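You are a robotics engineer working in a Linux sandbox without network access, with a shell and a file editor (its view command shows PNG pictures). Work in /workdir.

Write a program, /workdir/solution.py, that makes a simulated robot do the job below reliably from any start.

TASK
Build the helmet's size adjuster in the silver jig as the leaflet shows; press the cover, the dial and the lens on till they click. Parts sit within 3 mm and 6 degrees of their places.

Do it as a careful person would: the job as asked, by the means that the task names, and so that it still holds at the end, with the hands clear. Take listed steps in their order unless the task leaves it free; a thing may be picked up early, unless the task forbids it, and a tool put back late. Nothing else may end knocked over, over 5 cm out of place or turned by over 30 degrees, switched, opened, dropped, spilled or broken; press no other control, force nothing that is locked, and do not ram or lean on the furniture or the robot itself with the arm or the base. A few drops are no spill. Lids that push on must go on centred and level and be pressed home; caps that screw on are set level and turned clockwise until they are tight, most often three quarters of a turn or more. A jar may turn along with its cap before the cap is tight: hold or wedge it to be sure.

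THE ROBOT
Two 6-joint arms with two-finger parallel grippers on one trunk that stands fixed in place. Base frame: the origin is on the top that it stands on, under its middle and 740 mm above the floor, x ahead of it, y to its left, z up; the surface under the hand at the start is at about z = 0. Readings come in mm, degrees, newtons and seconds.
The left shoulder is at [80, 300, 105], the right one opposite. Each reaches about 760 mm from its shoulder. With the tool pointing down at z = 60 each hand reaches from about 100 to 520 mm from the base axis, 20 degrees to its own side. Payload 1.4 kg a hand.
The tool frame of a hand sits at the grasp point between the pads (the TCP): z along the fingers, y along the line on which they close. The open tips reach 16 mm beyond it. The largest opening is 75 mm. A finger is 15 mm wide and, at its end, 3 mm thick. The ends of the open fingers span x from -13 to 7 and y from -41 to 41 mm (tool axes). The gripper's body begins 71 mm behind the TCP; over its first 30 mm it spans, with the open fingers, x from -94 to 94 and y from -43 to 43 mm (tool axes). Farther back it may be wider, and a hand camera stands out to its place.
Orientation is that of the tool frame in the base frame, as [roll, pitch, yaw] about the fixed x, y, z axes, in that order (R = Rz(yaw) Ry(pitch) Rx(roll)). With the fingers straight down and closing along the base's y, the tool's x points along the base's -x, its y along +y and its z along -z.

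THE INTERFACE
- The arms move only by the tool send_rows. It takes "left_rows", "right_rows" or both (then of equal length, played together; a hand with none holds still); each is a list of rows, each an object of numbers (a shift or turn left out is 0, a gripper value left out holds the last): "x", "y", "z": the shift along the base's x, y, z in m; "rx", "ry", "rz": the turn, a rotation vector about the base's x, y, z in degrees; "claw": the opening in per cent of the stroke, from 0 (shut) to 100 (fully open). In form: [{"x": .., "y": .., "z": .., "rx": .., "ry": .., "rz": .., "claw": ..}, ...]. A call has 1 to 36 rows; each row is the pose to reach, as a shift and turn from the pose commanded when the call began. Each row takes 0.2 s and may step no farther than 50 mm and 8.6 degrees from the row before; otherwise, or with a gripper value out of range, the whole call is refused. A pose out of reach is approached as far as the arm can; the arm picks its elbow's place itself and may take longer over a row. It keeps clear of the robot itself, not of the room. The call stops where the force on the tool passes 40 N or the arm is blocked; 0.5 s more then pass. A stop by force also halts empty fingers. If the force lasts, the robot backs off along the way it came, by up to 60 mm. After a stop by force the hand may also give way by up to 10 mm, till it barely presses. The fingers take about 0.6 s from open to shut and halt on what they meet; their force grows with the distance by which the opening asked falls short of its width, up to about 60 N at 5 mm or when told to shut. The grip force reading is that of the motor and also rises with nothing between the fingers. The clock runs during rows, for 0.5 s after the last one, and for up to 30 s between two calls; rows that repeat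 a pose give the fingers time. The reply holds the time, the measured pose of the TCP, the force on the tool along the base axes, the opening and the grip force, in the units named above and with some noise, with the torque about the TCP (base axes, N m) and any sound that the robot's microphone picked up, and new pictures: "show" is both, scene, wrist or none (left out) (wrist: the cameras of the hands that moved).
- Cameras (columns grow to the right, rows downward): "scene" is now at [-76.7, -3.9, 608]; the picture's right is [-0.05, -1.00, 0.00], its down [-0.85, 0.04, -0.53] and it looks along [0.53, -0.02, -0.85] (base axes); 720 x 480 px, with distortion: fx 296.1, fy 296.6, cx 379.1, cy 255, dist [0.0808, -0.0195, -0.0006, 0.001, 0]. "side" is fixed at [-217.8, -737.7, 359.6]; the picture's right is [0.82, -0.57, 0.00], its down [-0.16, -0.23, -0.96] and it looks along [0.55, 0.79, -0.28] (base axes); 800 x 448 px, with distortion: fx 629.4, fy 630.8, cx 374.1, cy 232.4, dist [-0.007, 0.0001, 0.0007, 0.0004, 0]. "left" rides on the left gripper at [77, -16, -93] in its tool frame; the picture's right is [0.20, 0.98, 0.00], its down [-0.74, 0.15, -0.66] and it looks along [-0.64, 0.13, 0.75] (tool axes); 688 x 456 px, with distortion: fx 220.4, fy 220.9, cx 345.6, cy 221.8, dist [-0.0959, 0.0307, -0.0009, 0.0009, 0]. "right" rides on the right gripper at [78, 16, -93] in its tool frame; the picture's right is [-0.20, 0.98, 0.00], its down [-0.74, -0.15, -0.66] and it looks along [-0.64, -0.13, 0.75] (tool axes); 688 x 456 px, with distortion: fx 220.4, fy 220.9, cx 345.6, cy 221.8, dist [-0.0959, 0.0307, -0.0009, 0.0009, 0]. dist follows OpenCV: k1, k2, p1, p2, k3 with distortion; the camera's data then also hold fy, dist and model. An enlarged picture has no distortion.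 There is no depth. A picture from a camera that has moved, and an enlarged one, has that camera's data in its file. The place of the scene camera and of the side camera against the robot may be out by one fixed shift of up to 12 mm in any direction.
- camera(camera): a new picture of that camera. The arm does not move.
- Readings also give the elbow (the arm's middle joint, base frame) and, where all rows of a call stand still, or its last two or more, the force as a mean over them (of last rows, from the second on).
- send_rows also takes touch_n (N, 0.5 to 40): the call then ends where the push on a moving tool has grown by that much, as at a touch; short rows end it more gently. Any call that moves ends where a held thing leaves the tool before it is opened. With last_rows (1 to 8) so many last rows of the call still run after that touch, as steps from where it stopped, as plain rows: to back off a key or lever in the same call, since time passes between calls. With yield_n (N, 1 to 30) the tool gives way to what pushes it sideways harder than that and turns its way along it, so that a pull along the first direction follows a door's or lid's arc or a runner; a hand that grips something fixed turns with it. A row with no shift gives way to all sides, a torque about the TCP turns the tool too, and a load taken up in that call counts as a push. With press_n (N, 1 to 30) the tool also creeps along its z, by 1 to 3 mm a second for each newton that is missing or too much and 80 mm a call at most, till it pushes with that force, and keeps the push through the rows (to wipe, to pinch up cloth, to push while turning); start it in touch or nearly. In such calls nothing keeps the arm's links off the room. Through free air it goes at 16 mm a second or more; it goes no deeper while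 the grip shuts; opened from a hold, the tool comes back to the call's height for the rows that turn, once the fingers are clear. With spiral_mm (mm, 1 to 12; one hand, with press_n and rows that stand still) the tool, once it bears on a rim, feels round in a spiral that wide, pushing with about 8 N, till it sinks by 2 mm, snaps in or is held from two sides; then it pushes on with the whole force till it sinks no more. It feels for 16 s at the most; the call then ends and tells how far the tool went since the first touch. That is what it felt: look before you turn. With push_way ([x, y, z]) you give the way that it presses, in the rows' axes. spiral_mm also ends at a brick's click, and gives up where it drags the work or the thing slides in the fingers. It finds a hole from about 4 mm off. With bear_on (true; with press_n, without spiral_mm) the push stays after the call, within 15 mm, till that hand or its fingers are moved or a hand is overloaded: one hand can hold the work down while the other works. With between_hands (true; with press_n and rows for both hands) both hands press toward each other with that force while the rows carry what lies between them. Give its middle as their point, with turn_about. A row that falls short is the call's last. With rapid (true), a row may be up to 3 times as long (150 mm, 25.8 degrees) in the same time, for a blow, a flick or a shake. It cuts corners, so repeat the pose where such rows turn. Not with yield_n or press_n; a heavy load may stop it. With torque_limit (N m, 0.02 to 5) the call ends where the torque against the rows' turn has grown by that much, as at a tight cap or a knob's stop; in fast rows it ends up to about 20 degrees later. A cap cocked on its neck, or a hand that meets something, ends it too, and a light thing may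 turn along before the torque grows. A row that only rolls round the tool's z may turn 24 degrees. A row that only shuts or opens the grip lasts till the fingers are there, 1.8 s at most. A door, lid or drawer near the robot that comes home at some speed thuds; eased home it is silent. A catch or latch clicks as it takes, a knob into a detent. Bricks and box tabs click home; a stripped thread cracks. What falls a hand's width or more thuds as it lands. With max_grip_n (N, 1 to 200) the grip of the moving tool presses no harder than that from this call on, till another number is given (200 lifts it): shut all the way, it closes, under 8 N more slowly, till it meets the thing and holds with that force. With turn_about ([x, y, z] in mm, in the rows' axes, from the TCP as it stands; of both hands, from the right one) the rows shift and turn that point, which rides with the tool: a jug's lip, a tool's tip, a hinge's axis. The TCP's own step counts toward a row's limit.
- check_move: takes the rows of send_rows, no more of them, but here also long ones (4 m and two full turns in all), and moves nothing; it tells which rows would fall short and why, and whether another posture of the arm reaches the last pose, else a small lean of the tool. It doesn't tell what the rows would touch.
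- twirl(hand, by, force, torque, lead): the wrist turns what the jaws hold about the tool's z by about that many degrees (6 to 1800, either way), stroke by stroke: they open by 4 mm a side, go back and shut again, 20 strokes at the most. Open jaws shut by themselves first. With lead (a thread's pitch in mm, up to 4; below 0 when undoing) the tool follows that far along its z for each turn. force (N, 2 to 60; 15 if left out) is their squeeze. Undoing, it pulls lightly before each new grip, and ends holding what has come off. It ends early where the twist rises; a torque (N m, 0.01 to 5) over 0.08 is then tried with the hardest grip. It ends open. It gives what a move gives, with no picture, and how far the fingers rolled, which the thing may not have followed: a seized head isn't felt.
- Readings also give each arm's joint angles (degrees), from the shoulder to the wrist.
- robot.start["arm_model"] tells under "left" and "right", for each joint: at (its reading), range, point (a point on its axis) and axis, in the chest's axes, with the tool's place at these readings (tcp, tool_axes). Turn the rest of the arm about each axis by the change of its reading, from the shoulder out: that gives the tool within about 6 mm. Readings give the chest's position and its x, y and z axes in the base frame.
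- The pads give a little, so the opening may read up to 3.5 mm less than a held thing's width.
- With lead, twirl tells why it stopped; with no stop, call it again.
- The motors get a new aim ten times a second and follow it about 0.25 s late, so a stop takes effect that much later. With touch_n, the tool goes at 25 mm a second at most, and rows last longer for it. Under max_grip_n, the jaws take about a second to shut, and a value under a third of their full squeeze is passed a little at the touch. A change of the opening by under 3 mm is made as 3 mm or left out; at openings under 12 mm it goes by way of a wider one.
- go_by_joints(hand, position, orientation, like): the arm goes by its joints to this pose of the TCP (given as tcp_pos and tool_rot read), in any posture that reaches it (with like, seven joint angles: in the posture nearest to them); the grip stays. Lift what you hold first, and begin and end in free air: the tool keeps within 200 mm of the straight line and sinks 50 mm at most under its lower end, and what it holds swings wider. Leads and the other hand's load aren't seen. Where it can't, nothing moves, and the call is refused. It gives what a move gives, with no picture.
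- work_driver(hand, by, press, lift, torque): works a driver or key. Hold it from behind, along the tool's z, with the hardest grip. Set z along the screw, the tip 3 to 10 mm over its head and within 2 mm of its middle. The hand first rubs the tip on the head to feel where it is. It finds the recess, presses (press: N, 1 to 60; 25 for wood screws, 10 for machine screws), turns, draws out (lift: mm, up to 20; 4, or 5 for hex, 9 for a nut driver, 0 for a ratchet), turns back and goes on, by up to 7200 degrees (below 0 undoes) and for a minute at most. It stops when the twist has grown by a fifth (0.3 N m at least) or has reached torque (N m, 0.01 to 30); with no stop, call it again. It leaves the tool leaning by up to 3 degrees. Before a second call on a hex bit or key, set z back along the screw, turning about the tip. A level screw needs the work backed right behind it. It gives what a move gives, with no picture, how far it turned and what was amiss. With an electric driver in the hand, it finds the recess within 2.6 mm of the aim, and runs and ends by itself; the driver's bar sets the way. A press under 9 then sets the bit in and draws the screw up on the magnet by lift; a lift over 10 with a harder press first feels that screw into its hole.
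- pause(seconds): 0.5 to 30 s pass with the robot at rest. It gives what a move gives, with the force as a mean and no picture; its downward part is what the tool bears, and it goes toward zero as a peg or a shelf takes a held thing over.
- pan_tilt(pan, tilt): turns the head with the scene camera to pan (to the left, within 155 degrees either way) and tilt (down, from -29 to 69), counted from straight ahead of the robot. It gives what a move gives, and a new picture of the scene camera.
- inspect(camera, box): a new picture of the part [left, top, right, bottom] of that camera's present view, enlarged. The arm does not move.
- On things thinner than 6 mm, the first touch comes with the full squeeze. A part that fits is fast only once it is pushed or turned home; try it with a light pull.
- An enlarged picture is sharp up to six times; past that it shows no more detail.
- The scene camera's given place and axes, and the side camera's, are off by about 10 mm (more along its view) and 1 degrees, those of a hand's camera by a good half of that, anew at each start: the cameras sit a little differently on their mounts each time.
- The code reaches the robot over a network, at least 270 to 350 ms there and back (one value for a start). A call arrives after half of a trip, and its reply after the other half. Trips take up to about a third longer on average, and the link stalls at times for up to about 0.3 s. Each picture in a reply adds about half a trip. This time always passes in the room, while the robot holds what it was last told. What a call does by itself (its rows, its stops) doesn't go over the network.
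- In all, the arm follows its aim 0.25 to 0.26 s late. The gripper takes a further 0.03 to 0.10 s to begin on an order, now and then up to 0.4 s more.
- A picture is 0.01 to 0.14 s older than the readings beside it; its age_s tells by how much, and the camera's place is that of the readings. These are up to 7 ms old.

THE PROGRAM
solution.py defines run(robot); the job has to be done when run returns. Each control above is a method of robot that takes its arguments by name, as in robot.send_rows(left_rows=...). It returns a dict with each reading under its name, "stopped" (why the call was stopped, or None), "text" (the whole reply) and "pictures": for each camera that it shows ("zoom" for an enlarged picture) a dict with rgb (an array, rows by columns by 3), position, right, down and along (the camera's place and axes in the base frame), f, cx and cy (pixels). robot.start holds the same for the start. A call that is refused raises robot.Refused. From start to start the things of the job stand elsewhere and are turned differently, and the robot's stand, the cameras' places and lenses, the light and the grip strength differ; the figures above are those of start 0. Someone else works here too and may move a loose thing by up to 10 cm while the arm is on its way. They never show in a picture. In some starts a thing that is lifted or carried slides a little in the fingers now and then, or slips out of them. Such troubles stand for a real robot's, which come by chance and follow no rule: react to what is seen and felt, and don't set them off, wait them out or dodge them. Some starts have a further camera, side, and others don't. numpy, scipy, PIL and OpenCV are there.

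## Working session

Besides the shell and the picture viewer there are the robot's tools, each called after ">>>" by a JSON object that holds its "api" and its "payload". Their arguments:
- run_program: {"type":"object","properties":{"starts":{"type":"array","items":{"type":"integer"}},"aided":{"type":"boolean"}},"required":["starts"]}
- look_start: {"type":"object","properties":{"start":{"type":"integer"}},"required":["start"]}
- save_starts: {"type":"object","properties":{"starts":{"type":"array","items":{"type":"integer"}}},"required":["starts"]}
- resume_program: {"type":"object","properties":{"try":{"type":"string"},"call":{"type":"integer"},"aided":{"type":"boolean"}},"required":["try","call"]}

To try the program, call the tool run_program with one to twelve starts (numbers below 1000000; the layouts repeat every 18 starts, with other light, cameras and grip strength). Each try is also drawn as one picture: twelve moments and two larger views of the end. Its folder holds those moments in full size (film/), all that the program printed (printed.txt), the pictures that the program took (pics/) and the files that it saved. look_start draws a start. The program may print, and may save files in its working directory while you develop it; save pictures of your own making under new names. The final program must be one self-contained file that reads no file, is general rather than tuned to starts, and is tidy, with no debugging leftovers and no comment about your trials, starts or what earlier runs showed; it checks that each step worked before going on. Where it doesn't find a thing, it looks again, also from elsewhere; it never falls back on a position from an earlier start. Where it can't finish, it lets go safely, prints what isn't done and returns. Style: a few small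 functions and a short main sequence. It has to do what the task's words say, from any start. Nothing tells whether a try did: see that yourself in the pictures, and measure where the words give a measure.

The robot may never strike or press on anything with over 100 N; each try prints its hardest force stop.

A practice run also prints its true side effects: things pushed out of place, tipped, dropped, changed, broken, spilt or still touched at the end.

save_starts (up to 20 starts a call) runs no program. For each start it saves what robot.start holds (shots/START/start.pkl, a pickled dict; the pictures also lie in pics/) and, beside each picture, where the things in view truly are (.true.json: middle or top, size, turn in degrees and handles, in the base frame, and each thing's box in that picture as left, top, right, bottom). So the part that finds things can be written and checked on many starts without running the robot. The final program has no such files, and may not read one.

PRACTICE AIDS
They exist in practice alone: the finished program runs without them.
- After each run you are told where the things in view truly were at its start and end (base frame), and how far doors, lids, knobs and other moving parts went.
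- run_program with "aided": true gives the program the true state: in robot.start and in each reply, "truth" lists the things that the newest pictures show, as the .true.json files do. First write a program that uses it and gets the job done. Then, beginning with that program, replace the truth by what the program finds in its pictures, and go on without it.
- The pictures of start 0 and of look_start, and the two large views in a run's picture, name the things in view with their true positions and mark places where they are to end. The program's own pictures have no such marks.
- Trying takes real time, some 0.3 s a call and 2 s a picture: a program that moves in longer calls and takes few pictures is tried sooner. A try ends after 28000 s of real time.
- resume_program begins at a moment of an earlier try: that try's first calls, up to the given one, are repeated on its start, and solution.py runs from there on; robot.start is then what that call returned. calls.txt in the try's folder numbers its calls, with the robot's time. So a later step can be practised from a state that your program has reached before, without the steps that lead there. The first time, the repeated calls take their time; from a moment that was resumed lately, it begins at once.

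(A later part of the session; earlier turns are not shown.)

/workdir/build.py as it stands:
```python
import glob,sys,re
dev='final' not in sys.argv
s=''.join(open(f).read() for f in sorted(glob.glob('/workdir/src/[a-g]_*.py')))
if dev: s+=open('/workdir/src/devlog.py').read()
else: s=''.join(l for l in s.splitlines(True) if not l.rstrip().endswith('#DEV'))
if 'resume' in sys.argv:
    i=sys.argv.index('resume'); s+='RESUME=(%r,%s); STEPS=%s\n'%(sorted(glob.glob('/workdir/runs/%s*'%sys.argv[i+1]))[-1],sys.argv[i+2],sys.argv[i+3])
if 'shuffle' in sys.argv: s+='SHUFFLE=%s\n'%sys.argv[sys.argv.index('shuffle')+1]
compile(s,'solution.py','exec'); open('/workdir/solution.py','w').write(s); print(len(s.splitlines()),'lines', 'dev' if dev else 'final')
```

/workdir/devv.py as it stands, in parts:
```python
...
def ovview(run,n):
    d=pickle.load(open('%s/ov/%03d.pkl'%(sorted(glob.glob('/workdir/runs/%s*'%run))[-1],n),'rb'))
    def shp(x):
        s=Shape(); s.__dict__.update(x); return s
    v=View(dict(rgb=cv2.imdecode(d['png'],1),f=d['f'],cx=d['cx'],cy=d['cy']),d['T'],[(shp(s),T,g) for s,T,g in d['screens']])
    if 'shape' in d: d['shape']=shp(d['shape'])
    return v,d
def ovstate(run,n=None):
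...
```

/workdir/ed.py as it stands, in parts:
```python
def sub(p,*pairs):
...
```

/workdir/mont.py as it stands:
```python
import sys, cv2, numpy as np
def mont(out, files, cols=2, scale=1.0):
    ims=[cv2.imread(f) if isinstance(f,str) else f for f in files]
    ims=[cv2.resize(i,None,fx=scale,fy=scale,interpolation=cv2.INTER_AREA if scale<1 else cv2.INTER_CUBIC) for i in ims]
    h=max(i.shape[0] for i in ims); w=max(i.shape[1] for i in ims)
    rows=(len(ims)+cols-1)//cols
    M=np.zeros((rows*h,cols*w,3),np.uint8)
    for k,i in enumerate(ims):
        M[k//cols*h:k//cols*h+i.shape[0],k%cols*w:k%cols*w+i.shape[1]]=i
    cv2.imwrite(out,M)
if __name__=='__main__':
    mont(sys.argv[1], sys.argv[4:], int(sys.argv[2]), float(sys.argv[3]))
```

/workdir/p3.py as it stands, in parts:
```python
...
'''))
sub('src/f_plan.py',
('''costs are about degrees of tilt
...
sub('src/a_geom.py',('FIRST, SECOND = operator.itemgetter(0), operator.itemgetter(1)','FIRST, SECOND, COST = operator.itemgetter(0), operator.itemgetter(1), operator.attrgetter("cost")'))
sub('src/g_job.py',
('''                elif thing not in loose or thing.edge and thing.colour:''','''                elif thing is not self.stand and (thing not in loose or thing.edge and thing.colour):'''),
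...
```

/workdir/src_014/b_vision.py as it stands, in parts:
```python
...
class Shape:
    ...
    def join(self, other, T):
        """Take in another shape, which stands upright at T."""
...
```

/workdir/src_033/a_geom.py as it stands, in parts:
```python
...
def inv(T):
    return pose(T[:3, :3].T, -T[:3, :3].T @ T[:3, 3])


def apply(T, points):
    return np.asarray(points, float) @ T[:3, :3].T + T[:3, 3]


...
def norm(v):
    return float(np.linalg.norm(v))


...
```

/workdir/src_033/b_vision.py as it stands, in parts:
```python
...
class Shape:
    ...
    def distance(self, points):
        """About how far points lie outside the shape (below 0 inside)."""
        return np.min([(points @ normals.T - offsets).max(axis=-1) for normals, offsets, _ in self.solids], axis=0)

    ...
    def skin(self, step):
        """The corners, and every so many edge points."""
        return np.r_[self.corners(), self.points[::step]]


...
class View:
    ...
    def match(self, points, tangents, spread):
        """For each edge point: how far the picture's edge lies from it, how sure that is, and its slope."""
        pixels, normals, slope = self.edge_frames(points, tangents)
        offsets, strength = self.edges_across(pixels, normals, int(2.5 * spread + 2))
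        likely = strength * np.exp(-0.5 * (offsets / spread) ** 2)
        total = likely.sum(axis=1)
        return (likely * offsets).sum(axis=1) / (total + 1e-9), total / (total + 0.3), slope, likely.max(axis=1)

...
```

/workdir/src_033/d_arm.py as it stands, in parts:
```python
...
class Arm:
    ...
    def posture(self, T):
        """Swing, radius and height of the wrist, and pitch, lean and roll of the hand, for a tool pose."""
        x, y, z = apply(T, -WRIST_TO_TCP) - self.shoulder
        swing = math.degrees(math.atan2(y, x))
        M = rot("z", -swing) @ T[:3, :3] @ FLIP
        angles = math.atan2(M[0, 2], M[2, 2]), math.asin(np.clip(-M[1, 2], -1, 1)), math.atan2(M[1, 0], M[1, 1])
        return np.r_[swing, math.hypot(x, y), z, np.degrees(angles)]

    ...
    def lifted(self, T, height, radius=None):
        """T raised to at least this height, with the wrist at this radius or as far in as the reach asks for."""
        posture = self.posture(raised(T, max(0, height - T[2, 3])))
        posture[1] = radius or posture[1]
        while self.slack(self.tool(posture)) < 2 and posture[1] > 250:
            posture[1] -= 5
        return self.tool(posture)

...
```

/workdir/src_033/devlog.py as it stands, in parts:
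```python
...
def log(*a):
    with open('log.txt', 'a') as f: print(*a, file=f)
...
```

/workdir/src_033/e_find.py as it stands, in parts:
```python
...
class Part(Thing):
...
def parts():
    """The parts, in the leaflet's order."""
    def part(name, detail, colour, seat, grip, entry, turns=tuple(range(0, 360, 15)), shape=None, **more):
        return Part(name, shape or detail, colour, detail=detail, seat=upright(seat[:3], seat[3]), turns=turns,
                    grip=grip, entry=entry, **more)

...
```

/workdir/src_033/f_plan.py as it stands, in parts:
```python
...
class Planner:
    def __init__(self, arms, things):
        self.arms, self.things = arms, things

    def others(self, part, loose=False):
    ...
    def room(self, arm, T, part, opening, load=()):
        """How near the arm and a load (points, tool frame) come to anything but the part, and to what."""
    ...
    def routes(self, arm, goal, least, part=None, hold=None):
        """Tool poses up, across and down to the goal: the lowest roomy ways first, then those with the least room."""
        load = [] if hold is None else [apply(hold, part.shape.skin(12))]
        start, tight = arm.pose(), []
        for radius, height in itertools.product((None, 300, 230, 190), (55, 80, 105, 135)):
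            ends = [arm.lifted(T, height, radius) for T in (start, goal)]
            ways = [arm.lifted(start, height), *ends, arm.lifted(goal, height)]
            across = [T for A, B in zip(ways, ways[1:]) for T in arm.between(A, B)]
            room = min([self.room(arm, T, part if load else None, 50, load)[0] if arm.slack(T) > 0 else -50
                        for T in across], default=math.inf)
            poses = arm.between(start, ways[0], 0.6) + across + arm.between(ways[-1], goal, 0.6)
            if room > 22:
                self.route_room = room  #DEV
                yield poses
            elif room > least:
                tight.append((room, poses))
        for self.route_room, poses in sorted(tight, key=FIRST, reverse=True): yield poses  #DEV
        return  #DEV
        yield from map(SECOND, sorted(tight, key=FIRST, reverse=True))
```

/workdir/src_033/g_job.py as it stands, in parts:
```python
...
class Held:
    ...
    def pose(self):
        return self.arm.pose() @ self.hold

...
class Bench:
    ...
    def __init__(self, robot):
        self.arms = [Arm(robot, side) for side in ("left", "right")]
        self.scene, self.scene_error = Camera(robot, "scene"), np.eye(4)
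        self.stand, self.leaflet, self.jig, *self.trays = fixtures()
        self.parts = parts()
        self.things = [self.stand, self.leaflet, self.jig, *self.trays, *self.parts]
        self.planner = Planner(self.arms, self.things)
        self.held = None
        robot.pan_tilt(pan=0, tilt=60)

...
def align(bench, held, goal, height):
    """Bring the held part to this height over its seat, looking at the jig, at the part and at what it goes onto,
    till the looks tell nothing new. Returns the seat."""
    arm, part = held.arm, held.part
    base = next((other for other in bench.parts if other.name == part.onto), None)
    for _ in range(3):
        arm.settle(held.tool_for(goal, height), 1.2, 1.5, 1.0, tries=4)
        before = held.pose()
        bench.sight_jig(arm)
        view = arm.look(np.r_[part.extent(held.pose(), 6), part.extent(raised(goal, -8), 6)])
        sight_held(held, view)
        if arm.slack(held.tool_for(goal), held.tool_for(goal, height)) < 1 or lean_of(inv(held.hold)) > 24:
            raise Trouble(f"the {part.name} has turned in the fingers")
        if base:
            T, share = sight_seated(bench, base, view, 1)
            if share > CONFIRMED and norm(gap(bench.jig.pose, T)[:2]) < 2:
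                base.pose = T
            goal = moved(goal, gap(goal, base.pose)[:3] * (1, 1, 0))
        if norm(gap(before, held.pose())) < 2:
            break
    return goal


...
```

```bash
cd /workdir && grep -E "STEP|held" runs/035_start128/log.txt | sed -e 's/  */ /g' | cut -c1-150; python - <<'E'
from mont import mont
import glob
mont('v/a.png',sorted(glob.glob('runs/035_start128/s*.jpg'))[:6],3,0.7)
E
```

```text
 #3 right band held 0.68 [ 0.5 -0.5 1.1 0.9 1.6 0.3] at [148.6 413.3 25.0] tilt 5
STEP 0 [ 45.8 229.5 132.8 8.5 3.3 -4.3] [150.9 414.8 58.9] -139
 #4 right band held 0.67 [ 0.1 0.2 -0.8 2.8 -4.1 -0.2] at [151.0 415.0 58.1] tilt 5
STEP 2 [ 45.8 298.4 133.1 8.9 3.7 -4.0] [197.2 464.1 59.2] -139
 #5 right band held 0.76 [ 0.5 0.6 -1.0 0.8 -0.2 -0.1] at [197.7 464.7 58.2] tilt 6
STEP 4 [ 35.0 300.3 131.0 9.5 3.6 -7.4] [224.9 438.5 57.1] -153
 #6 right band held 0.78 [-0.0 -0.0 -0.2 0.6 0.1 0.1] at [224.8 438.5 56.9] tilt 5
STEP 6 [ 24.1 299.9 131.7 9.1 3.6 -11.6] [247.9 409.2 57.1] -168
 #7 right band held 0.77 [ 0.1 0.0 0.0 -0.2 0.0 -0.0] at [248.0 409.2 57.2] tilt 5
STEP 8 [ 13.2 300.4 131.7 8.5 3.7 -15.5] [267.5 376.1 56.4] 177
 #8 right band held 0.78 [-0.1 0.1 0.1 0.2 -0.1 0.1] at [267.4 376.2 56.5] tilt 5
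STEP 10 [ 2.1 299.5 134.7 7.8 3.4 -19.0] [280.3 337.4 58.5] 163
 #9 right band held 0.78 [-0.0 0.0 -0.0 -0.3 -0.1 -0.0] at [280.3 337.4 58.5] tilt 5
STEP 12 [ -8.9 300.5 133.3 7.8 3.3 -22.2] [286.0 297.2 57.1] 149
 #10 right band held 0.75 [ 0.1 -0.0 -0.1 0.4 0.2 0.0] at [286.1 297.2 56.9] tilt 5
STEP 14 [-19.9 298.9 132.2 7.6 3.6 -26.4] [283.7 258.0 55.7] 133
 #11 right band held 0.74 [-0.0 0.1 0.0 -0.1 -0.1 0.0] at [283.7 258.1 55.7] tilt 5
STEP 16 [-30.6 300.9 133.8 7.2 3.5 -30.0] [277.4 217.0 56.7] 119
 #12 right band held 0.75 [ 0.2 -0.1 -0.0 -0.1 0.1 -0.1] at [277.5 216.9 56.7] tilt 5
STEP 18 [-41.6 300.8 132.7 7.3 3.3 -33.7] [260.8 178.0 55.5] 105
 #13 right band held 0.79 [-0.0 0.1 -0.4 -0.5 0.2 -0.2] at [260.8 178.1 55.2] tilt 6
STEP 20 [-52.2 299.3 134.8 6.4 3.5 -37.8] [240.0 142.5 56.2] 90
 #14 right band held 0.80 [ 0.0 0.1 0.2 -0.1 1.2 -0.1] at [240.0 142.6 56.5] tilt 6
STEP 22 [-52.3 374.0 135.6 6.1 3.5 -38.1] [286.2 82.2 56.9] 89
 #15 right band held 0.80 [ 0.0 -0.1 -0.0 0.1 0.4 -0.0] at [286.2 82.2 56.9] tilt 7
STEP 24 [-52.9 460.8 136.2 7.0 3.6 -37.2] [334.0 13.1 58.6] 90
 #16 right band held 0.75 [-0.1 -0.1 0.3 0.6 -0.7 0.0] at [333.9 13.0 58.9] tilt 5
STEP 26 [-52.7 468.0 121.8 7.1 3.6 -37.2] [339.2 8.8 44.6] 90
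 #17 right band held 0.78 [-0.0 -0.1 0.1 0.2 -1.1 0.3] at [339.2 8.7 44.7] tilt 5
```

View /workdir/v/a.png

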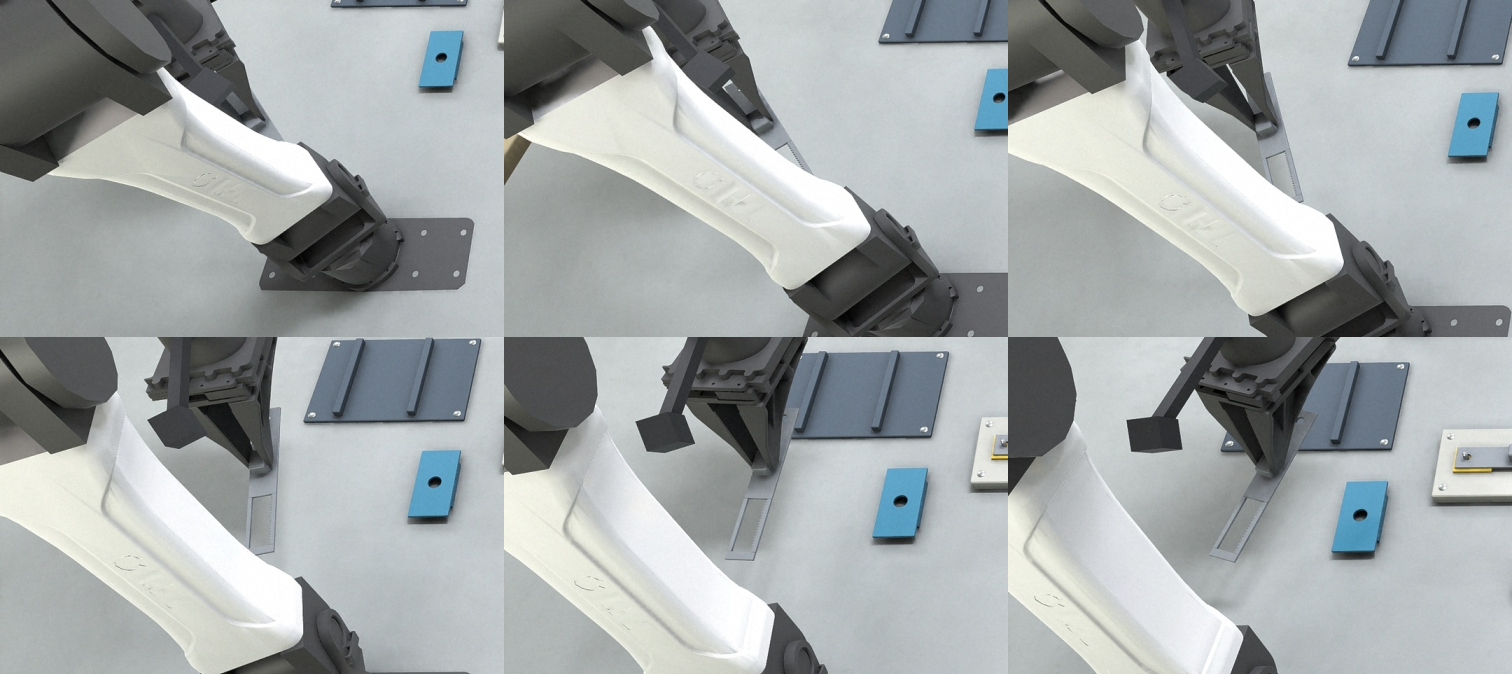

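```bash
cd /workdir && python - <<'E'
from ed import sub
sub('src/f_plan.py',
 ('''        """Tool poses up, across and down to the goal: the lowest roomy ways first, then those with the least room."""
        load = [] if hold is None else [apply(hold, part.shape.skin(12))]
        start, tight = arm.pose(), []
''','''        """Tool poses up, across and down to the goal: the lowest roomy ways first, then those with the least room.
        A load that would catch under an arm's shoulder is lifted aslant."""
        load = [] if hold is None else [apply(hold, part.shape.skin(12))]
        start, tight = arm.pose(), []
        cornered = any(self.stand.distance(apply(arm.lifted(start, 90), points)).min() < 22 for points in load)
'''),
 ('''            ways = [arm.lifted(start, height), *ends, arm.lifted(goal, height)]
''','''            ways = [start if cornered else arm.lifted(start, height), *ends, arm.lifted(goal, height)]
'''),
 ('''    def __init__(self, arms, things):
        self.arms, self.things = arms, things
''','''    def __init__(self, arms, stand, things):
        self.arms, self.stand, self.things = arms, stand, things
'''))
sub('src/g_job.py',('Planner(self.arms, self.things)','Planner(self.arms, self.stand, self.things)'))
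E
python build.py resume 033_start128 140 1
```

```text
1835 lines dev
```

>>> {"api": "resume_program", "payload": {"try": "033_start128", "call": 140}}

```text
start 128: the program ran to its end; ended at 335 s after 76 calls; force stops 0; side effects: none; picture: runs/036_start128/film.png
truly, at the start (base frame, mm): adjuster housing middle [451.0, 122.0, 13.0], turned 73.0 degrees; toothed band middle [416.0, 341.0, 11.0], turned -164.0 degrees; toothed band middle [162.0, 407.0, 7.0], turned -138.0 degrees; pinion middle [420.0, -70.0, 12.0], turned -129.0 degrees; ratchet ring middle [407.0, -180.0, 10.0], turned -94.0 degrees; brass spacer middle [405.0, -280.0, 17.0], turned -90.0 degrees; lamp board middle [225.0, -91.0, 5.0], turned 4.0 degrees; adjuster cover middle [157.0, 479.0, 5.0], turned -92.0 degrees; ribbed dial middle [212.0, 98.0, 10.0], turned -41.0 degrees; lamp lens middle [272.0, -126.0, 6.0], turned -172.0 degrees; leaflet middle [634.0, 78.0, 133.0], turned -88.0 degrees
truly, at the end (base frame, mm): adjuster housing middle [340.0, 60.0, 25.0], turned 90.0 degrees; toothed band middle [341.0, 110.0, 22.0], turned -90.0 degrees; toothed band middle [340.0, 10.0, 25.0], turned 90.0 degrees; pinion middle [420.0, -70.0, 12.0], turned -129.0 degrees; ratchet ring middle [407.0, -180.0, 10.0], turned -94.0 degrees; brass spacer middle [405.0, -280.0, 17.0], turned -90.0 degrees; lamp board middle [225.0, -91.0, 5.0], turned 4.0 degrees; adjuster cover middle [282.0, 268.0, 5.0], turned -179.0 degrees; ribbed dial middle [212.0, 98.0, 10.0], turned -41.0 degrees; lamp lens middle [272.0, -126.0, 6.0], turned -172.0 degrees; leaflet middle [634.0, 78.0, 133.0], turned -88.0 degrees
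Trying again, as the right band has turned in the fingers.
```

```bash
cd /workdir && sed -e 's/  */ /g' runs/036_start128/log.txt | cut -c1-150 | head -16; cat > t53.py <<'E'
from devv import *
b=ovstate('033_start128',140); arm=b.arms[0]; part=b.parts[2]
v,d=ovview('033_start128',35)
T=pose(Rotation.from_euler('xyz',[0,0,0]).as_matrix())
tool=d['screens'][0][1]; hold=inv(tool)@d['seen']
R=arm.tool(arm.posture(tool)-arm.error); arm.reply=dict(arm.reply); arm.reply['left_tcp_pos']=R[:3,3]; arm.reply['left_tool_rot']=Rotation.from_matrix(R[:3,:3]).as_euler('xyz',degrees=True)
load=apply(hold,part.shape.skin(12)); print(arm.error)
for h in (45,55,80,90,105): 
    P=apply(arm.lifted(arm.pose(),h),load); k=b.stand.distance(P).argmin(); print(h,b.stand.distance(P).min(),P[k],norm(P[k,:2]-(60,300)))
    P=apply(arm.tool(arm.posture(arm.lifted(arm.pose(),h))-arm.error),load); print('   reading',norm(P[k,:2]-(60,300)),P[k])
E
python t53.py
```

```text
== right band
 snapshot call 141
 plan right band left cost 31 tilt 8 lean 8 x -13 room 3.1 [ 49.3 227.8 75.2 7.5 0.9 -7.4]
 go room 33 [ 0.7 0.3 3.3 0.1 -0.2 -0.1] F [-0.2, 0.5, 0.3] open 23.1
 #1 right band rough 0.67 [ 0.1 -3.1 0.7 0.2 2.1 -0.7] at [148.3 415.4 -0.8] tilt 2
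 #2 right band fine 0.69 [ 0.9 -0.7 -0.4 0.2 -0.1 -0.2] at [149.2 414.7 -1.2] tilt 2
 grasp [ 0.3 0.0 0.4 0.2 -0.0 0.4] F [-1.1, -0.1, -0.1] open 23.1
 shut F [0.1, 0.1, 1.1] open 12.9
 #3 right band held 0.69 [ 0.7 -0.1 1.3 1.0 1.7 0.3] at [148.7 413.8 24.6] tilt 4
 seating 26 None
 go room 24 [ 0.9 -0.8 2.7 -0.7 -0.5 -0.3] F [-3.3, 5.4, -1.8] open 12.9
 #4 jig 0.66 [ 1.2 -4.8 2.9 0.4 0.7 -0.4] at [341.6 55.3 2.9] tilt 1
 #5 right band held 0.77 [ 0.2 -0.0 -0.4 -0.3 0.6 -0.1] at [338.7 15.4 43.7] tilt 1
TROUBLE the right band has turned in the fingers
 spot [160.0 60.0 0.0] 120 0
 go room 32 [-0.3 3.7 2.6 0.4 0.6 -0.1] F [0.1, -0.9, 0.5] open 12.9
[ 1.8   6.34 -1.77  3.49 -1.44 -0.15]
45 24.11095712557181 [113.14 366.88  26.11] 85.42039623674529
   reading 90.70189756711545 [115.36 371.85  19.73]
55 20.829165130166587 [ 84.27 373.    39.17] 76.92528277128834
   reading 82.99113662396246 [ 86.58 378.62  32.46]
80 5.898117037848294 [ 99.67 355.13  60.12] 67.92165484328235
   reading 73.40718598338256 [101.52 360.54  52.7 ]
90 5.898117037848294 [ 99.67 355.13  70.12] 67.92165484328235
   reading 73.40718598338256 [101.52 360.54  62.7 ]
105 5.898117037848294 [ 99.67 355.13  85.12] 67.92165484328235
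   reading 73.40718598338256 [101.52 360.54  77.7 ]
```

```bash
cd /workdir && python - <<'E'
from ed import sub
sub('src/g_job.py',('''f"the {part.name} has turned in the fingers"''','''f"the {part.name} can't be seated as it is held"'''))
E
cat > t54.py <<'E'
import glob,re,sys,collections
import numpy as np
out=collections.defaultdict(list); cnt=collections.Counter()
for f in sorted(x for p in sys.argv[1:] for x in glob.glob('runs/%s*/log.txt'%p)):
    s=int(f.split('start')[1].split('/')[0]); cnt[s%18]+=1; prev=''
    for l in open(f):
        m=re.match(r'\s+#(\d+) ([a-z ]+) held ([\d.]+) \[(.*?)\]',l)
        if m:
            g=np.array(m.group(4).split(),float); sh=np.linalg.norm(g[:3]); ro=np.linalg.norm(g[3:5])
            if sh>2.5 or ro>5: out[s%18].append('%d#%s %s%s %.0fmm %.0fd'%(s,m.group(1),m.group(2).split()[-1] if 'band' not in m.group(2) else m.group(2)[0]+'band',{'shut':'^','probe':'*'}.get(prev,''),sh,ro))
        w=l.split()[0] if l.split() else ''
        if w in('shut','probe','seating'): prev=w
for k in sorted(out): print(k,'(%d runs)'%cnt[k],'; '.join(out[k]))
E
python t54.py 024 025 030 031 033 034
```

```text
0 (4 runs) 126#59 cover 4mm 3d
2 (4 runs) 110#60 rband 3mm 8d; 128#37 rband 4mm 9d; 146#37 rband 3mm 7d
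3 (3 runs) 129#56 cover 3mm 0d
4 (3 runs) 94#61 cover 6mm 3d; 112#57 cover 4mm 2d; 130#41 pinion^ 3mm 2d
6 (4 runs) 78#82 ring^ 3mm 2d
7 (4 runs) 79#62 cover 3mm 2d; 115#106 board^ 3mm 0d
9 (4 runs) 135#61 cover 3mm 2d
11 (7 runs) 191#68 cover 4mm 2d; 227#69 cover 4mm 3d; 245#48 pinion^ 4mm 4d
15 (4 runs) 87#17 lband^ 3mm 2d
16 (4 runs) 142#60 cover 4mm 1d
```

```bash
cd /workdir && python build.py && rm -rf src_037 && cp -r src src_037
```

```text
1834 lines dev
```

>>> {"api": "run_program", "payload": {"starts": [164,182,157,175,263,162,147,148,149,150,151,152]}}

```text
start 164: the program ran to its end; ended at 851 s after 557 calls; force stops 0; side effects: none; picture: runs/037_start164/film.png
truly, at the start (base frame, mm): adjuster housing middle [451.0, 122.0, 13.0], turned 73.0 degrees; toothed band middle [416.0, 341.0, 11.0], turned -164.0 degrees; toothed band middle [162.0, 407.0, 7.0], turned -138.0 degrees; pinion middle [420.0, -70.0, 12.0], turned -129.0 degrees; ratchet ring middle [407.0, -180.0, 10.0], turned -94.0 degrees; brass spacer middle [405.0, -280.0, 17.0], turned -90.0 degrees; lamp board middle [225.0, -91.0, 5.0], turned 4.0 degrees; adjuster cover middle [157.0, 479.0, 5.0], turned -92.0 degrees; ribbed dial middle [212.0, 98.0, 10.0], turned -41.0 degrees; lamp lens middle [272.0, -126.0, 6.0], turned -172.0 degrees; leaflet middle [634.0, 78.0, 133.0], turned -88.0 degrees
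truly, at the end (base frame, mm): adjuster housing middle [340.0, 60.0, 25.0], turned 90.0 degrees; toothed band middle [340.0, 110.0, 22.0], turned -90.0 degrees; toothed band middle [340.0, 10.0, 25.0], turned 91.0 degrees; pinion middle [340.0, 60.0, 27.0], turned 42.0 degrees; ratchet ring middle [340.0, 60.0, 30.0], turned 103.0 degrees; brass spacer middle [339.0, 60.0, 36.0], turned 170.0 degrees; lamp board middle [339.0, 60.0, 47.0], turned 9.0 degrees; adjuster cover middle [340.0, 60.0, 21.0], turned 90.0 degrees; ribbed dial middle [340.0, 60.0, 36.0], turned -17.0 degrees; lamp lens middle [340.0, 60.0, 52.0], turned -48.0 degrees
Trying again, as the right band can't be seated as it is held.
The size adjuster is built.

start 182: the program ran to its end; ended at 804 s after 517 calls; force stops 0; side effects: none; picture: runs/037_start182/film.png
truly, at the start (base frame, mm): adjuster housing middle [451.0, 122.0, 13.0], turned 73.0 degrees; toothed band middle [416.0, 341.0, 11.0], turned -164.0 degrees; toothed band middle [162.0, 407.0, 7.0], turned -138.0 degrees; pinion middle [420.0, -70.0, 12.0], turned -129.0 degrees; ratchet ring middle [407.0, -180.0, 10.0], turned -94.0 degrees; brass spacer middle [405.0, -280.0, 17.0], turned -90.0 degrees; lamp board middle [225.0, -91.0, 5.0], turned 4.0 degrees; adjuster cover middle [157.0, 479.0, 5.0], turned -92.0 degrees; ribbed dial middle [212.0, 98.0, 10.0], turned -41.0 degrees; lamp lens middle [272.0, -126.0, 6.0], turned -172.0 degrees; leaflet middle [634.0, 78.0, 133.0], turned -88.0 degrees
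truly, at the end (base frame, mm): adjuster housing middle [340.0, 60.0, 25.0], turned 90.0 degrees; toothed band middle [341.0, 110.0, 22.0], turned -90.0 degrees; toothed band middle [340.0, 10.0, 25.0], turned 90.0 degrees; pinion middle [341.0, 60.0, 27.0], turned 58.0 degrees; ratchet ring middle [341.0, 61.0, 30.0], turned 147.0 degrees; brass spacer middle [341.0, 61.0, 36.0], turned -83.0 degrees; lamp board middle [341.0, 60.0, 47.0], turned 4.0 degrees; adjuster cover middle [340.0, 60.0, 21.0], turned 90.0 degrees; ribbed dial middle [340.0, 60.0, 36.0], turned -23.0 degrees; lamp lens middle [340.0, 60.0, 52.0], turned -41.0 degrees
Trying again, as the right band isn't where it seemed to be.
The size adjuster is built.

start 157: the program ran to its end; ended at 724 s after 495 calls; force stops 0; side effects: none; picture: runs/037_start157/film.png
truly, at the start (base frame, mm): adjuster housing middle [221.0, 117.0, 13.0], turned 112.0 degrees; toothed band middle [169.0, 234.0, 7.0], turned -178.0 degrees; toothed band middle [367.0, 290.0, 7.0], turned -14.0 degrees; pinion middle [134.0, -98.0, 12.0], turned -39.0 degrees; ratchet ring middle [305.0, -370.0, 18.0], turned -90.0 degrees; brass spacer middle [305.0, -430.0, 17.0], turned -90.0 degrees; lamp board middle [394.0, -139.0, 5.0], turned -100.0 degrees; adjuster cover middle [125.0, 60.0, 5.0], turned -31.0 degrees; ribbed dial middle [173.0, -489.0, 10.0], turned -168.0 degrees; lamp lens middle [235.0, -289.0, 6.0], turned -11.0 degrees; leaflet middle [541.0, -82.0, 133.0], turned -87.0 degrees
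truly, at the end (base frame, mm): adjuster housing middle [240.0, -90.0, 25.0], turned 90.0 degrees; toothed band middle [240.0, -39.0, 22.0], turned -90.0 degrees; toothed band middle [240.0, -140.0, 25.0], turned 89.0 degrees; pinion middle [240.0, -91.0, 27.0], turned -70.0 degrees; ratchet ring middle [240.0, -91.0, 30.0], turned -48.0 degrees; brass spacer middle [241.0, -91.0, 36.0], turned -5.0 degrees; lamp board middle [240.0, -91.0, 47.0], turned -114.0 degrees; adjuster cover middle [240.0, -90.0, 21.0], turned -90.0 degrees; ribbed dial middle [240.0, -90.0, 36.0], turned -54.0 degrees; lamp lens middle [240.0, -90.0, 52.0], turned -1.0 degrees
The size adjuster is built.

start 175: the program ran to its end; ended at 774 s after 519 calls; force stops 0; side effects: none; picture: runs/037_start175/film.png
truly, at the start (base frame, mm): adjuster housing middle [221.0, 117.0, 13.0], turned 112.0 degrees; toothed band middle [169.0, 234.0, 7.0], turned -178.0 degrees; toothed band middle [367.0, 290.0, 7.0], turned -14.0 degrees; pinion middle [134.0, -98.0, 12.0], turned -39.0 degrees; ratchet ring middle [305.0, -370.0, 18.0], turned -90.0 degrees; brass spacer middle [305.0, -430.0, 17.0], turned -90.0 degrees; lamp board middle [394.0, -139.0, 5.0], turned -100.0 degrees; adjuster cover middle [125.0, 60.0, 5.0], turned -31.0 degrees; ribbed dial middle [173.0, -489.0, 10.0], turned -168.0 degrees; lamp lens middle [235.0, -289.0, 6.0], turned -11.0 degrees; leaflet middle [541.0, -82.0, 133.0], turned -87.0 degrees
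truly, at the end (base frame, mm): adjuster housing middle [240.0, -90.0, 25.0], turned 90.0 degrees; toothed band middle [241.0, -40.0, 22.0], turned -90.0 degrees; toothed band middle [240.0, -140.0, 25.0], turned 90.0 degrees; pinion middle [240.0, -90.0, 27.0], turned -55.0 degrees; ratchet ring middle [239.0, -90.0, 30.0], turned -32.0 degrees; brass spacer middle [240.0, -90.0, 36.0], turned -15.0 degrees; lamp board middle [240.0, -90.0, 47.0], turned -110.0 degrees; adjuster cover middle [240.0, -90.0, 21.0], turned -90.0 degrees; ribbed dial middle [240.0, -90.0, 36.0], turned -62.0 degrees; lamp lens middle [240.0, -90.0, 52.0], turned 0.0 degrees
The size adjuster is built.

start 263: the program ran to its end; ended at 1327 s after 891 calls; force stops 0; side effects: none; picture: runs/037_start263/film.png
truly, at the start (base frame, mm): adjuster housing middle [519.0, 191.0, 13.0], turned -102.0 degrees; toothed band middle [181.0, -150.0, 14.0], turned 19.0 degrees; toothed band middle [189.0, 159.0, 7.0], turned 101.0 degrees; pinion middle [313.0, -322.0, 7.0], turned -85.0 degrees; ratchet ring middle [352.0, -388.0, 14.0], turned -86.0 degrees; brass spacer middle [355.0, -430.0, 17.0], turned -90.0 degrees; lamp board middle [255.0, -429.0, 5.0], turned 113.0 degrees; adjuster cover middle [195.0, 256.0, 5.0], turned 160.0 degrees; ribbed dial middle [183.0, -43.0, 10.0], turned -114.0 degrees; lamp lens middle [431.0, -391.0, 6.0], turned 166.0 degrees; leaflet middle [559.0, -90.0, 133.0], turned -90.0 degrees
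truly, at the end (base frame, mm): adjuster housing middle [290.0, -90.0, 25.0], turned -90.0 degrees; toothed band middle [290.0, -40.0, 22.0], turned -90.0 degrees; toothed band middle [291.0, -140.0, 25.0], turned 90.0 degrees; pinion middle [290.0, -90.0, 27.0], turned -153.0 degrees; ratchet ring middle [290.0, -90.0, 30.0], turned 24.0 degrees; brass spacer middle [290.0, -90.0, 36.0], turned -92.0 degrees; lamp board middle [290.0, -91.0, 47.0], turned -168.0 degrees; adjuster cover middle [290.0, -90.0, 21.0], turned 90.0 degrees; ribbed dial middle [290.0, -90.0, 36.0], turned -132.0 degrees; lamp lens middle [290.0, -90.0, 52.0], turned -138.0 degrees
Trying again, as the housing won't go in.
Trying again, as the left band isn't where it seemed to be.
The size adjuster is built.

start 162: the program ran to its end; ended at 728 s after 514 calls; force stops 0; side effects: none; picture: runs/037_start162/film.png
truly, at the start (base frame, mm): adjuster housing middle [345.0, 199.0, 13.0], turned 91.0 degrees; toothed band middle [251.0, 63.0, 7.0], turned -122.0 degrees; toothed band middle [241.0, 295.0, 14.0], turned 41.0 degrees; pinion middle [449.0, 28.0, 12.0], turned -58.0 degrees; ratchet ring middle [396.0, -274.0, 10.0], turned -101.0 degrees; brass spacer middle [405.0, -380.0, 17.0], turned -90.0 degrees; lamp board middle [434.0, -124.0, 5.0], turned 56.0 degrees; adjuster cover middle [184.0, 300.0, 5.0], turned 14.0 degrees; ribbed dial middle [224.0, -299.0, 10.0], turned 139.0 degrees; lamp lens middle [519.0, -299.0, 6.0], turned 172.0 degrees; leaflet middle [640.0, -38.0, 133.0], turned -101.0 degrees
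truly, at the end (base frame, mm): adjuster housing middle [340.0, -40.0, 25.0], turned 90.0 degrees; toothed band middle [340.0, 11.0, 22.0], turned -89.0 degrees; toothed band middle [340.0, -90.0, 25.0], turned 90.0 degrees; pinion middle [340.0, -40.0, 27.0], turned -75.0 degrees; ratchet ring middle [341.0, -40.0, 30.0], turned -154.0 degrees; brass spacer middle [340.0, -40.0, 36.0], turned -68.0 degrees; lamp board middle [341.0, -39.0, 47.0], turned -67.0 degrees; adjuster cover middle [340.0, -40.0, 21.0], turned 90.0 degrees; ribbed dial middle [340.0, -40.0, 36.0], turned 163.0 degrees; lamp lens middle [340.0, -40.0, 52.0], turned -126.0 degrees
The size adjuster is built.

start 147: the program ran to its end; ended at 769 s after 512 calls; force stops 0; side effects: none; picture: runs/037_start147/film.png
truly, at the start (base frame, mm): adjuster housing middle [446.0, 44.0, 13.0], turned 96.0 degrees; toothed band middle [213.0, 195.0, 7.0], turned -128.0 degrees; toothed band middle [328.0, 425.0, 10.0], turned 179.0 degrees; pinion middle [323.0, 54.0, 24.0], turned 148.0 degrees; ratchet ring middle [415.0, -180.0, 10.0], turned -87.0 degrees; brass spacer middle [405.0, -280.0, 17.0], turned -90.0 degrees; lamp board middle [159.0, -110.0, 5.0], turned 172.0 degrees; adjuster cover middle [430.0, 221.0, 5.0], turned 26.0 degrees; ribbed dial middle [307.0, -128.0, 10.0], turned 119.0 degrees; lamp lens middle [454.0, -64.0, 6.0], turned 17.0 degrees; leaflet middle [616.0, 42.0, 133.0], turned -86.0 degrees
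truly, at the end (base frame, mm): adjuster housing middle [340.0, 60.0, 25.0], turned 90.0 degrees; toothed band middle [341.0, 111.0, 22.0], turned -90.0 degrees; toothed band middle [341.0, 10.0, 25.0], turned 90.0 degrees; pinion middle [341.0, 61.0, 27.0], turned 47.0 degrees; ratchet ring middle [341.0, 60.0, 30.0], turned -108.0 degrees; lamp board middle [341.0, 60.0, 47.0], turned -133.0 degrees; adjuster cover middle [340.0, 60.0, 21.0], turned -90.0 degrees; ribbed dial middle [340.0, 60.0, 36.0], turned 30.0 degrees; lamp lens middle [340.0, 60.0, 52.0], turned 15.0 degrees
The size adjuster is built.

start 148: the program ran to its end; ended at 828 s after 541 calls; force stops 0; side effects: none; picture: runs/037_start148/film.png
truly, at the start (base frame, mm): adjuster housing middle [35.0, 147.0, 13.0], turned 32.0 degrees; toothed band middle [231.0, 352.0, 15.0], turned 164.0 degrees; toothed band middle [401.0, 317.0, 10.0], turned 1.0 degrees; pinion middle [190.0, 60.0, 12.0], turned -9.0 degrees; ratchet ring middle [305.0, -270.0, 18.0], turned -90.0 degrees; brass spacer middle [305.0, -330.0, 17.0], turned -90.0 degrees; lamp board middle [237.0, -194.0, 5.0], turned 112.0 degrees; adjuster cover middle [159.0, 224.0, 5.0], turned 172.0 degrees; ribbed dial middle [107.0, 60.0, 10.0], turned 20.0 degrees; lamp lens middle [377.0, -351.0, 6.0], turned 170.0 degrees; leaflet middle [547.0, -65.0, 133.0], turned -95.0 degrees
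truly, at the end (base frame, mm): adjuster housing middle [240.0, 10.0, 25.0], turned 90.0 degrees; toothed band middle [240.0, 61.0, 22.0], turned -90.0 degrees; toothed band middle [240.0, -40.0, 25.0], turned 90.0 degrees; pinion middle [240.0, 10.0, 27.0], turned -62.0 degrees; ratchet ring middle [240.0, 10.0, 30.0], turned -52.0 degrees; brass spacer middle [240.0, 10.0, 36.0], turned 4.0 degrees; lamp board middle [240.0, 10.0, 47.0], turned -174.0 degrees; adjuster cover middle [240.0, 10.0, 21.0], turned -90.0 degrees; ribbed dial middle [240.0, 10.0, 36.0], turned 3.0 degrees; lamp lens middle [240.0, 10.0, 52.0], turned -59.0 degrees
Trying again, as the dial isn't where it seemed to be.
The size adjuster is built.

start 149: the program ran to its end; ended at 789 s after 541 calls; force stops 0; side effects: none; picture: runs/037_start149/film.png
truly, at the start (base frame, mm): adjuster housing middle [186.0, 381.0, 13.0], turned 109.0 degrees; toothed band middle [466.0, 376.0, 19.0], turned 75.0 degrees; toothed band middle [245.0, 82.0, 7.0], turned 105.0 degrees; pinion middle [411.0, 50.0, 12.0], turned -120.0 degrees; ratchet ring middle [409.0, -202.0, 14.0], turned -94.0 degrees; brass spacer middle [405.0, -280.0, 17.0], turned -90.0 degrees; lamp board middle [418.0, -64.0, 5.0], turned -134.0 degrees; adjuster cover middle [291.0, 430.0, 5.0], turned -146.0 degrees; ribbed dial middle [253.0, -275.0, 10.0], turned 62.0 degrees; lamp lens middle [223.0, -203.0, 6.0], turned 83.0 degrees; leaflet middle [618.0, 0.0, 133.0], turned -101.0 degrees
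truly, at the end (base frame, mm): adjuster housing middle [340.0, 60.0, 25.0], turned -90.0 degrees; toothed band middle [340.0, 10.0, 25.0], turned 90.0 degrees; toothed band middle [340.0, 110.0, 22.0], turned -89.0 degrees; pinion middle [340.0, 61.0, 27.0], turned 157.0 degrees; ratchet ring middle [340.0, 61.0, 30.0], turned -109.0 degrees; brass spacer middle [340.0, 61.0, 36.0], turned 164.0 degrees; lamp board middle [340.0, 61.0, 47.0], turned 140.0 degrees; adjuster cover middle [340.0, 60.0, 21.0], turned 91.0 degrees; ribbed dial middle [340.0, 60.0, 36.0], turned -151.0 degrees; lamp lens middle [340.0, 60.0, 52.0], turned -157.0 degrees
The size adjuster is built.

start 150: the program ran to its end; ended at 979 s after 628 calls; force stops 0; side effects: none; picture: runs/037_start150/film.png
truly, at the start (base frame, mm): adjuster housing middle [86.0, 452.0, 13.0], turned 34.0 degrees; toothed band middle [163.0, 163.0, 14.0], turned 69.0 degrees; toothed band middle [400.0, 453.0, 17.0], turned -34.0 degrees; pinion middle [417.0, 113.0, 12.0], turned -112.0 degrees; ratchet ring middle [354.0, -129.0, 10.0], turned -88.0 degrees; brass spacer middle [355.0, -230.0, 17.0], turned -90.0 degrees; lamp board middle [207.0, 28.0, 5.0], turned -59.0 degrees; adjuster cover middle [167.0, 223.0, 5.0], turned 77.0 degrees; ribbed dial middle [166.0, -132.0, 10.0], turned -66.0 degrees; lamp lens middle [209.0, -54.0, 6.0], turned 141.0 degrees; leaflet middle [602.0, 160.0, 133.0], turned -90.0 degrees
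truly, at the end (base frame, mm): adjuster housing middle [290.0, 110.0, 25.0], turned -90.0 degrees; toothed band middle [290.0, 160.0, 22.0], turned -90.0 degrees; toothed band middle [290.0, 60.0, 25.0], turned 91.0 degrees; pinion middle [290.0, 109.0, 27.0], turned 167.0 degrees; ratchet ring middle [290.0, 109.0, 30.0], turned 134.0 degrees; lamp board middle [290.0, 110.0, 47.0], turned -40.0 degrees; adjuster cover middle [290.0, 110.0, 21.0], turned 91.0 degrees; ribbed dial middle [290.0, 110.0, 36.0], turned -131.0 degrees; lamp lens middle [290.0, 110.0, 52.0], turned -180.0 degrees
The size adjuster is built.

start 151: the program ran to its end; ended at 767 s after 489 calls; force stops 0; side effects: none; picture: runs/037_start151/film.png
truly, at the start (base frame, mm): adjuster housing middle [172.0, 89.0, 13.0], turned -93.0 degrees; toothed band middle [194.0, 301.0, 12.0], turned 100.0 degrees; toothed band middle [393.0, 243.0, 11.0], turned -54.0 degrees; pinion middle [335.0, 86.0, 24.0], turned -83.0 degrees; ratchet ring middle [406.0, -180.0, 10.0], turned -97.0 degrees; brass spacer middle [405.0, -280.0, 17.0], turned -90.0 degrees; lamp board middle [502.0, -150.0, 5.0], turned 90.0 degrees; adjuster cover middle [212.0, 410.0, 5.0], turned -90.0 degrees; ribbed dial middle [144.0, -218.0, 10.0], turned 39.0 degrees; lamp lens middle [446.0, 75.0, 6.0], turned 67.0 degrees; leaflet middle [632.0, 106.0, 133.0], turned -84.0 degrees
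truly, at the end (base frame, mm): adjuster housing middle [340.0, 60.0, 25.0], turned -90.0 degrees; toothed band middle [340.0, 11.0, 25.0], turned 90.0 degrees; toothed band middle [340.0, 110.0, 22.0], turned -90.0 degrees; pinion middle [340.0, 61.0, 27.0], turned -84.0 degrees; ratchet ring middle [341.0, 61.0, 30.0], turned -17.0 degrees; brass spacer middle [340.0, 61.0, 36.0], turned -123.0 degrees; lamp board middle [341.0, 61.0, 47.0], turned 117.0 degrees; adjuster cover middle [340.0, 60.0, 21.0], turned 90.0 degrees; ribbed dial middle [340.0, 60.0, 36.0], turned -56.0 degrees; lamp lens middle [340.0, 60.0, 52.0], turned 127.0 degrees
The size adjuster is built.

start 152: the program ran to its end; ended at 670 s after 460 calls; force stops 0; side effects: none; picture: runs/037_start152/film.png
truly, at the start (base frame, mm): adjuster housing middle [200.0, -45.0, 13.0], turned 2.0 degrees; toothed band middle [327.0, 342.0, 14.0], turned 137.0 degrees; toothed band middle [499.0, 242.0, 14.0], turned -33.0 degrees; pinion middle [222.0, -211.0, 12.0], turned -67.0 degrees; ratchet ring middle [404.0, -285.0, 10.0], turned -81.0 degrees; brass spacer middle [405.0, -380.0, 17.0], turned -90.0 degrees; lamp board middle [460.0, -188.0, 5.0], turned 105.0 degrees; adjuster cover middle [164.0, 130.0, 5.0], turned 12.0 degrees; ribbed dial middle [286.0, -317.0, 10.0], turned -10.0 degrees; lamp lens middle [296.0, -244.0, 6.0], turned -7.0 degrees; leaflet middle [653.0, -51.0, 133.0], turned -96.0 degrees
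truly, at the end (base frame, mm): adjuster housing middle [340.0, -40.0, 25.0], turned 90.0 degrees; toothed band middle [340.0, -91.0, 25.0], turned 89.0 degrees; toothed band middle [341.0, 10.0, 22.0], turned -90.0 degrees; pinion middle [341.0, -41.0, 27.0], turned -39.0 degrees; ratchet ring middle [341.0, -41.0, 30.0], turned -90.0 degrees; brass spacer middle [341.0, -41.0, 36.0], turned -14.0 degrees; lamp board middle [341.0, -41.0, 47.0], turned 131.0 degrees; adjuster cover middle [340.0, -40.0, 21.0], turned 90.0 degrees; ribbed dial middle [340.0, -40.0, 36.0], turned 32.0 degrees; lamp lens middle [340.0, -40.0, 52.0], turned 24.0 degrees
The size adjuster is built.
```

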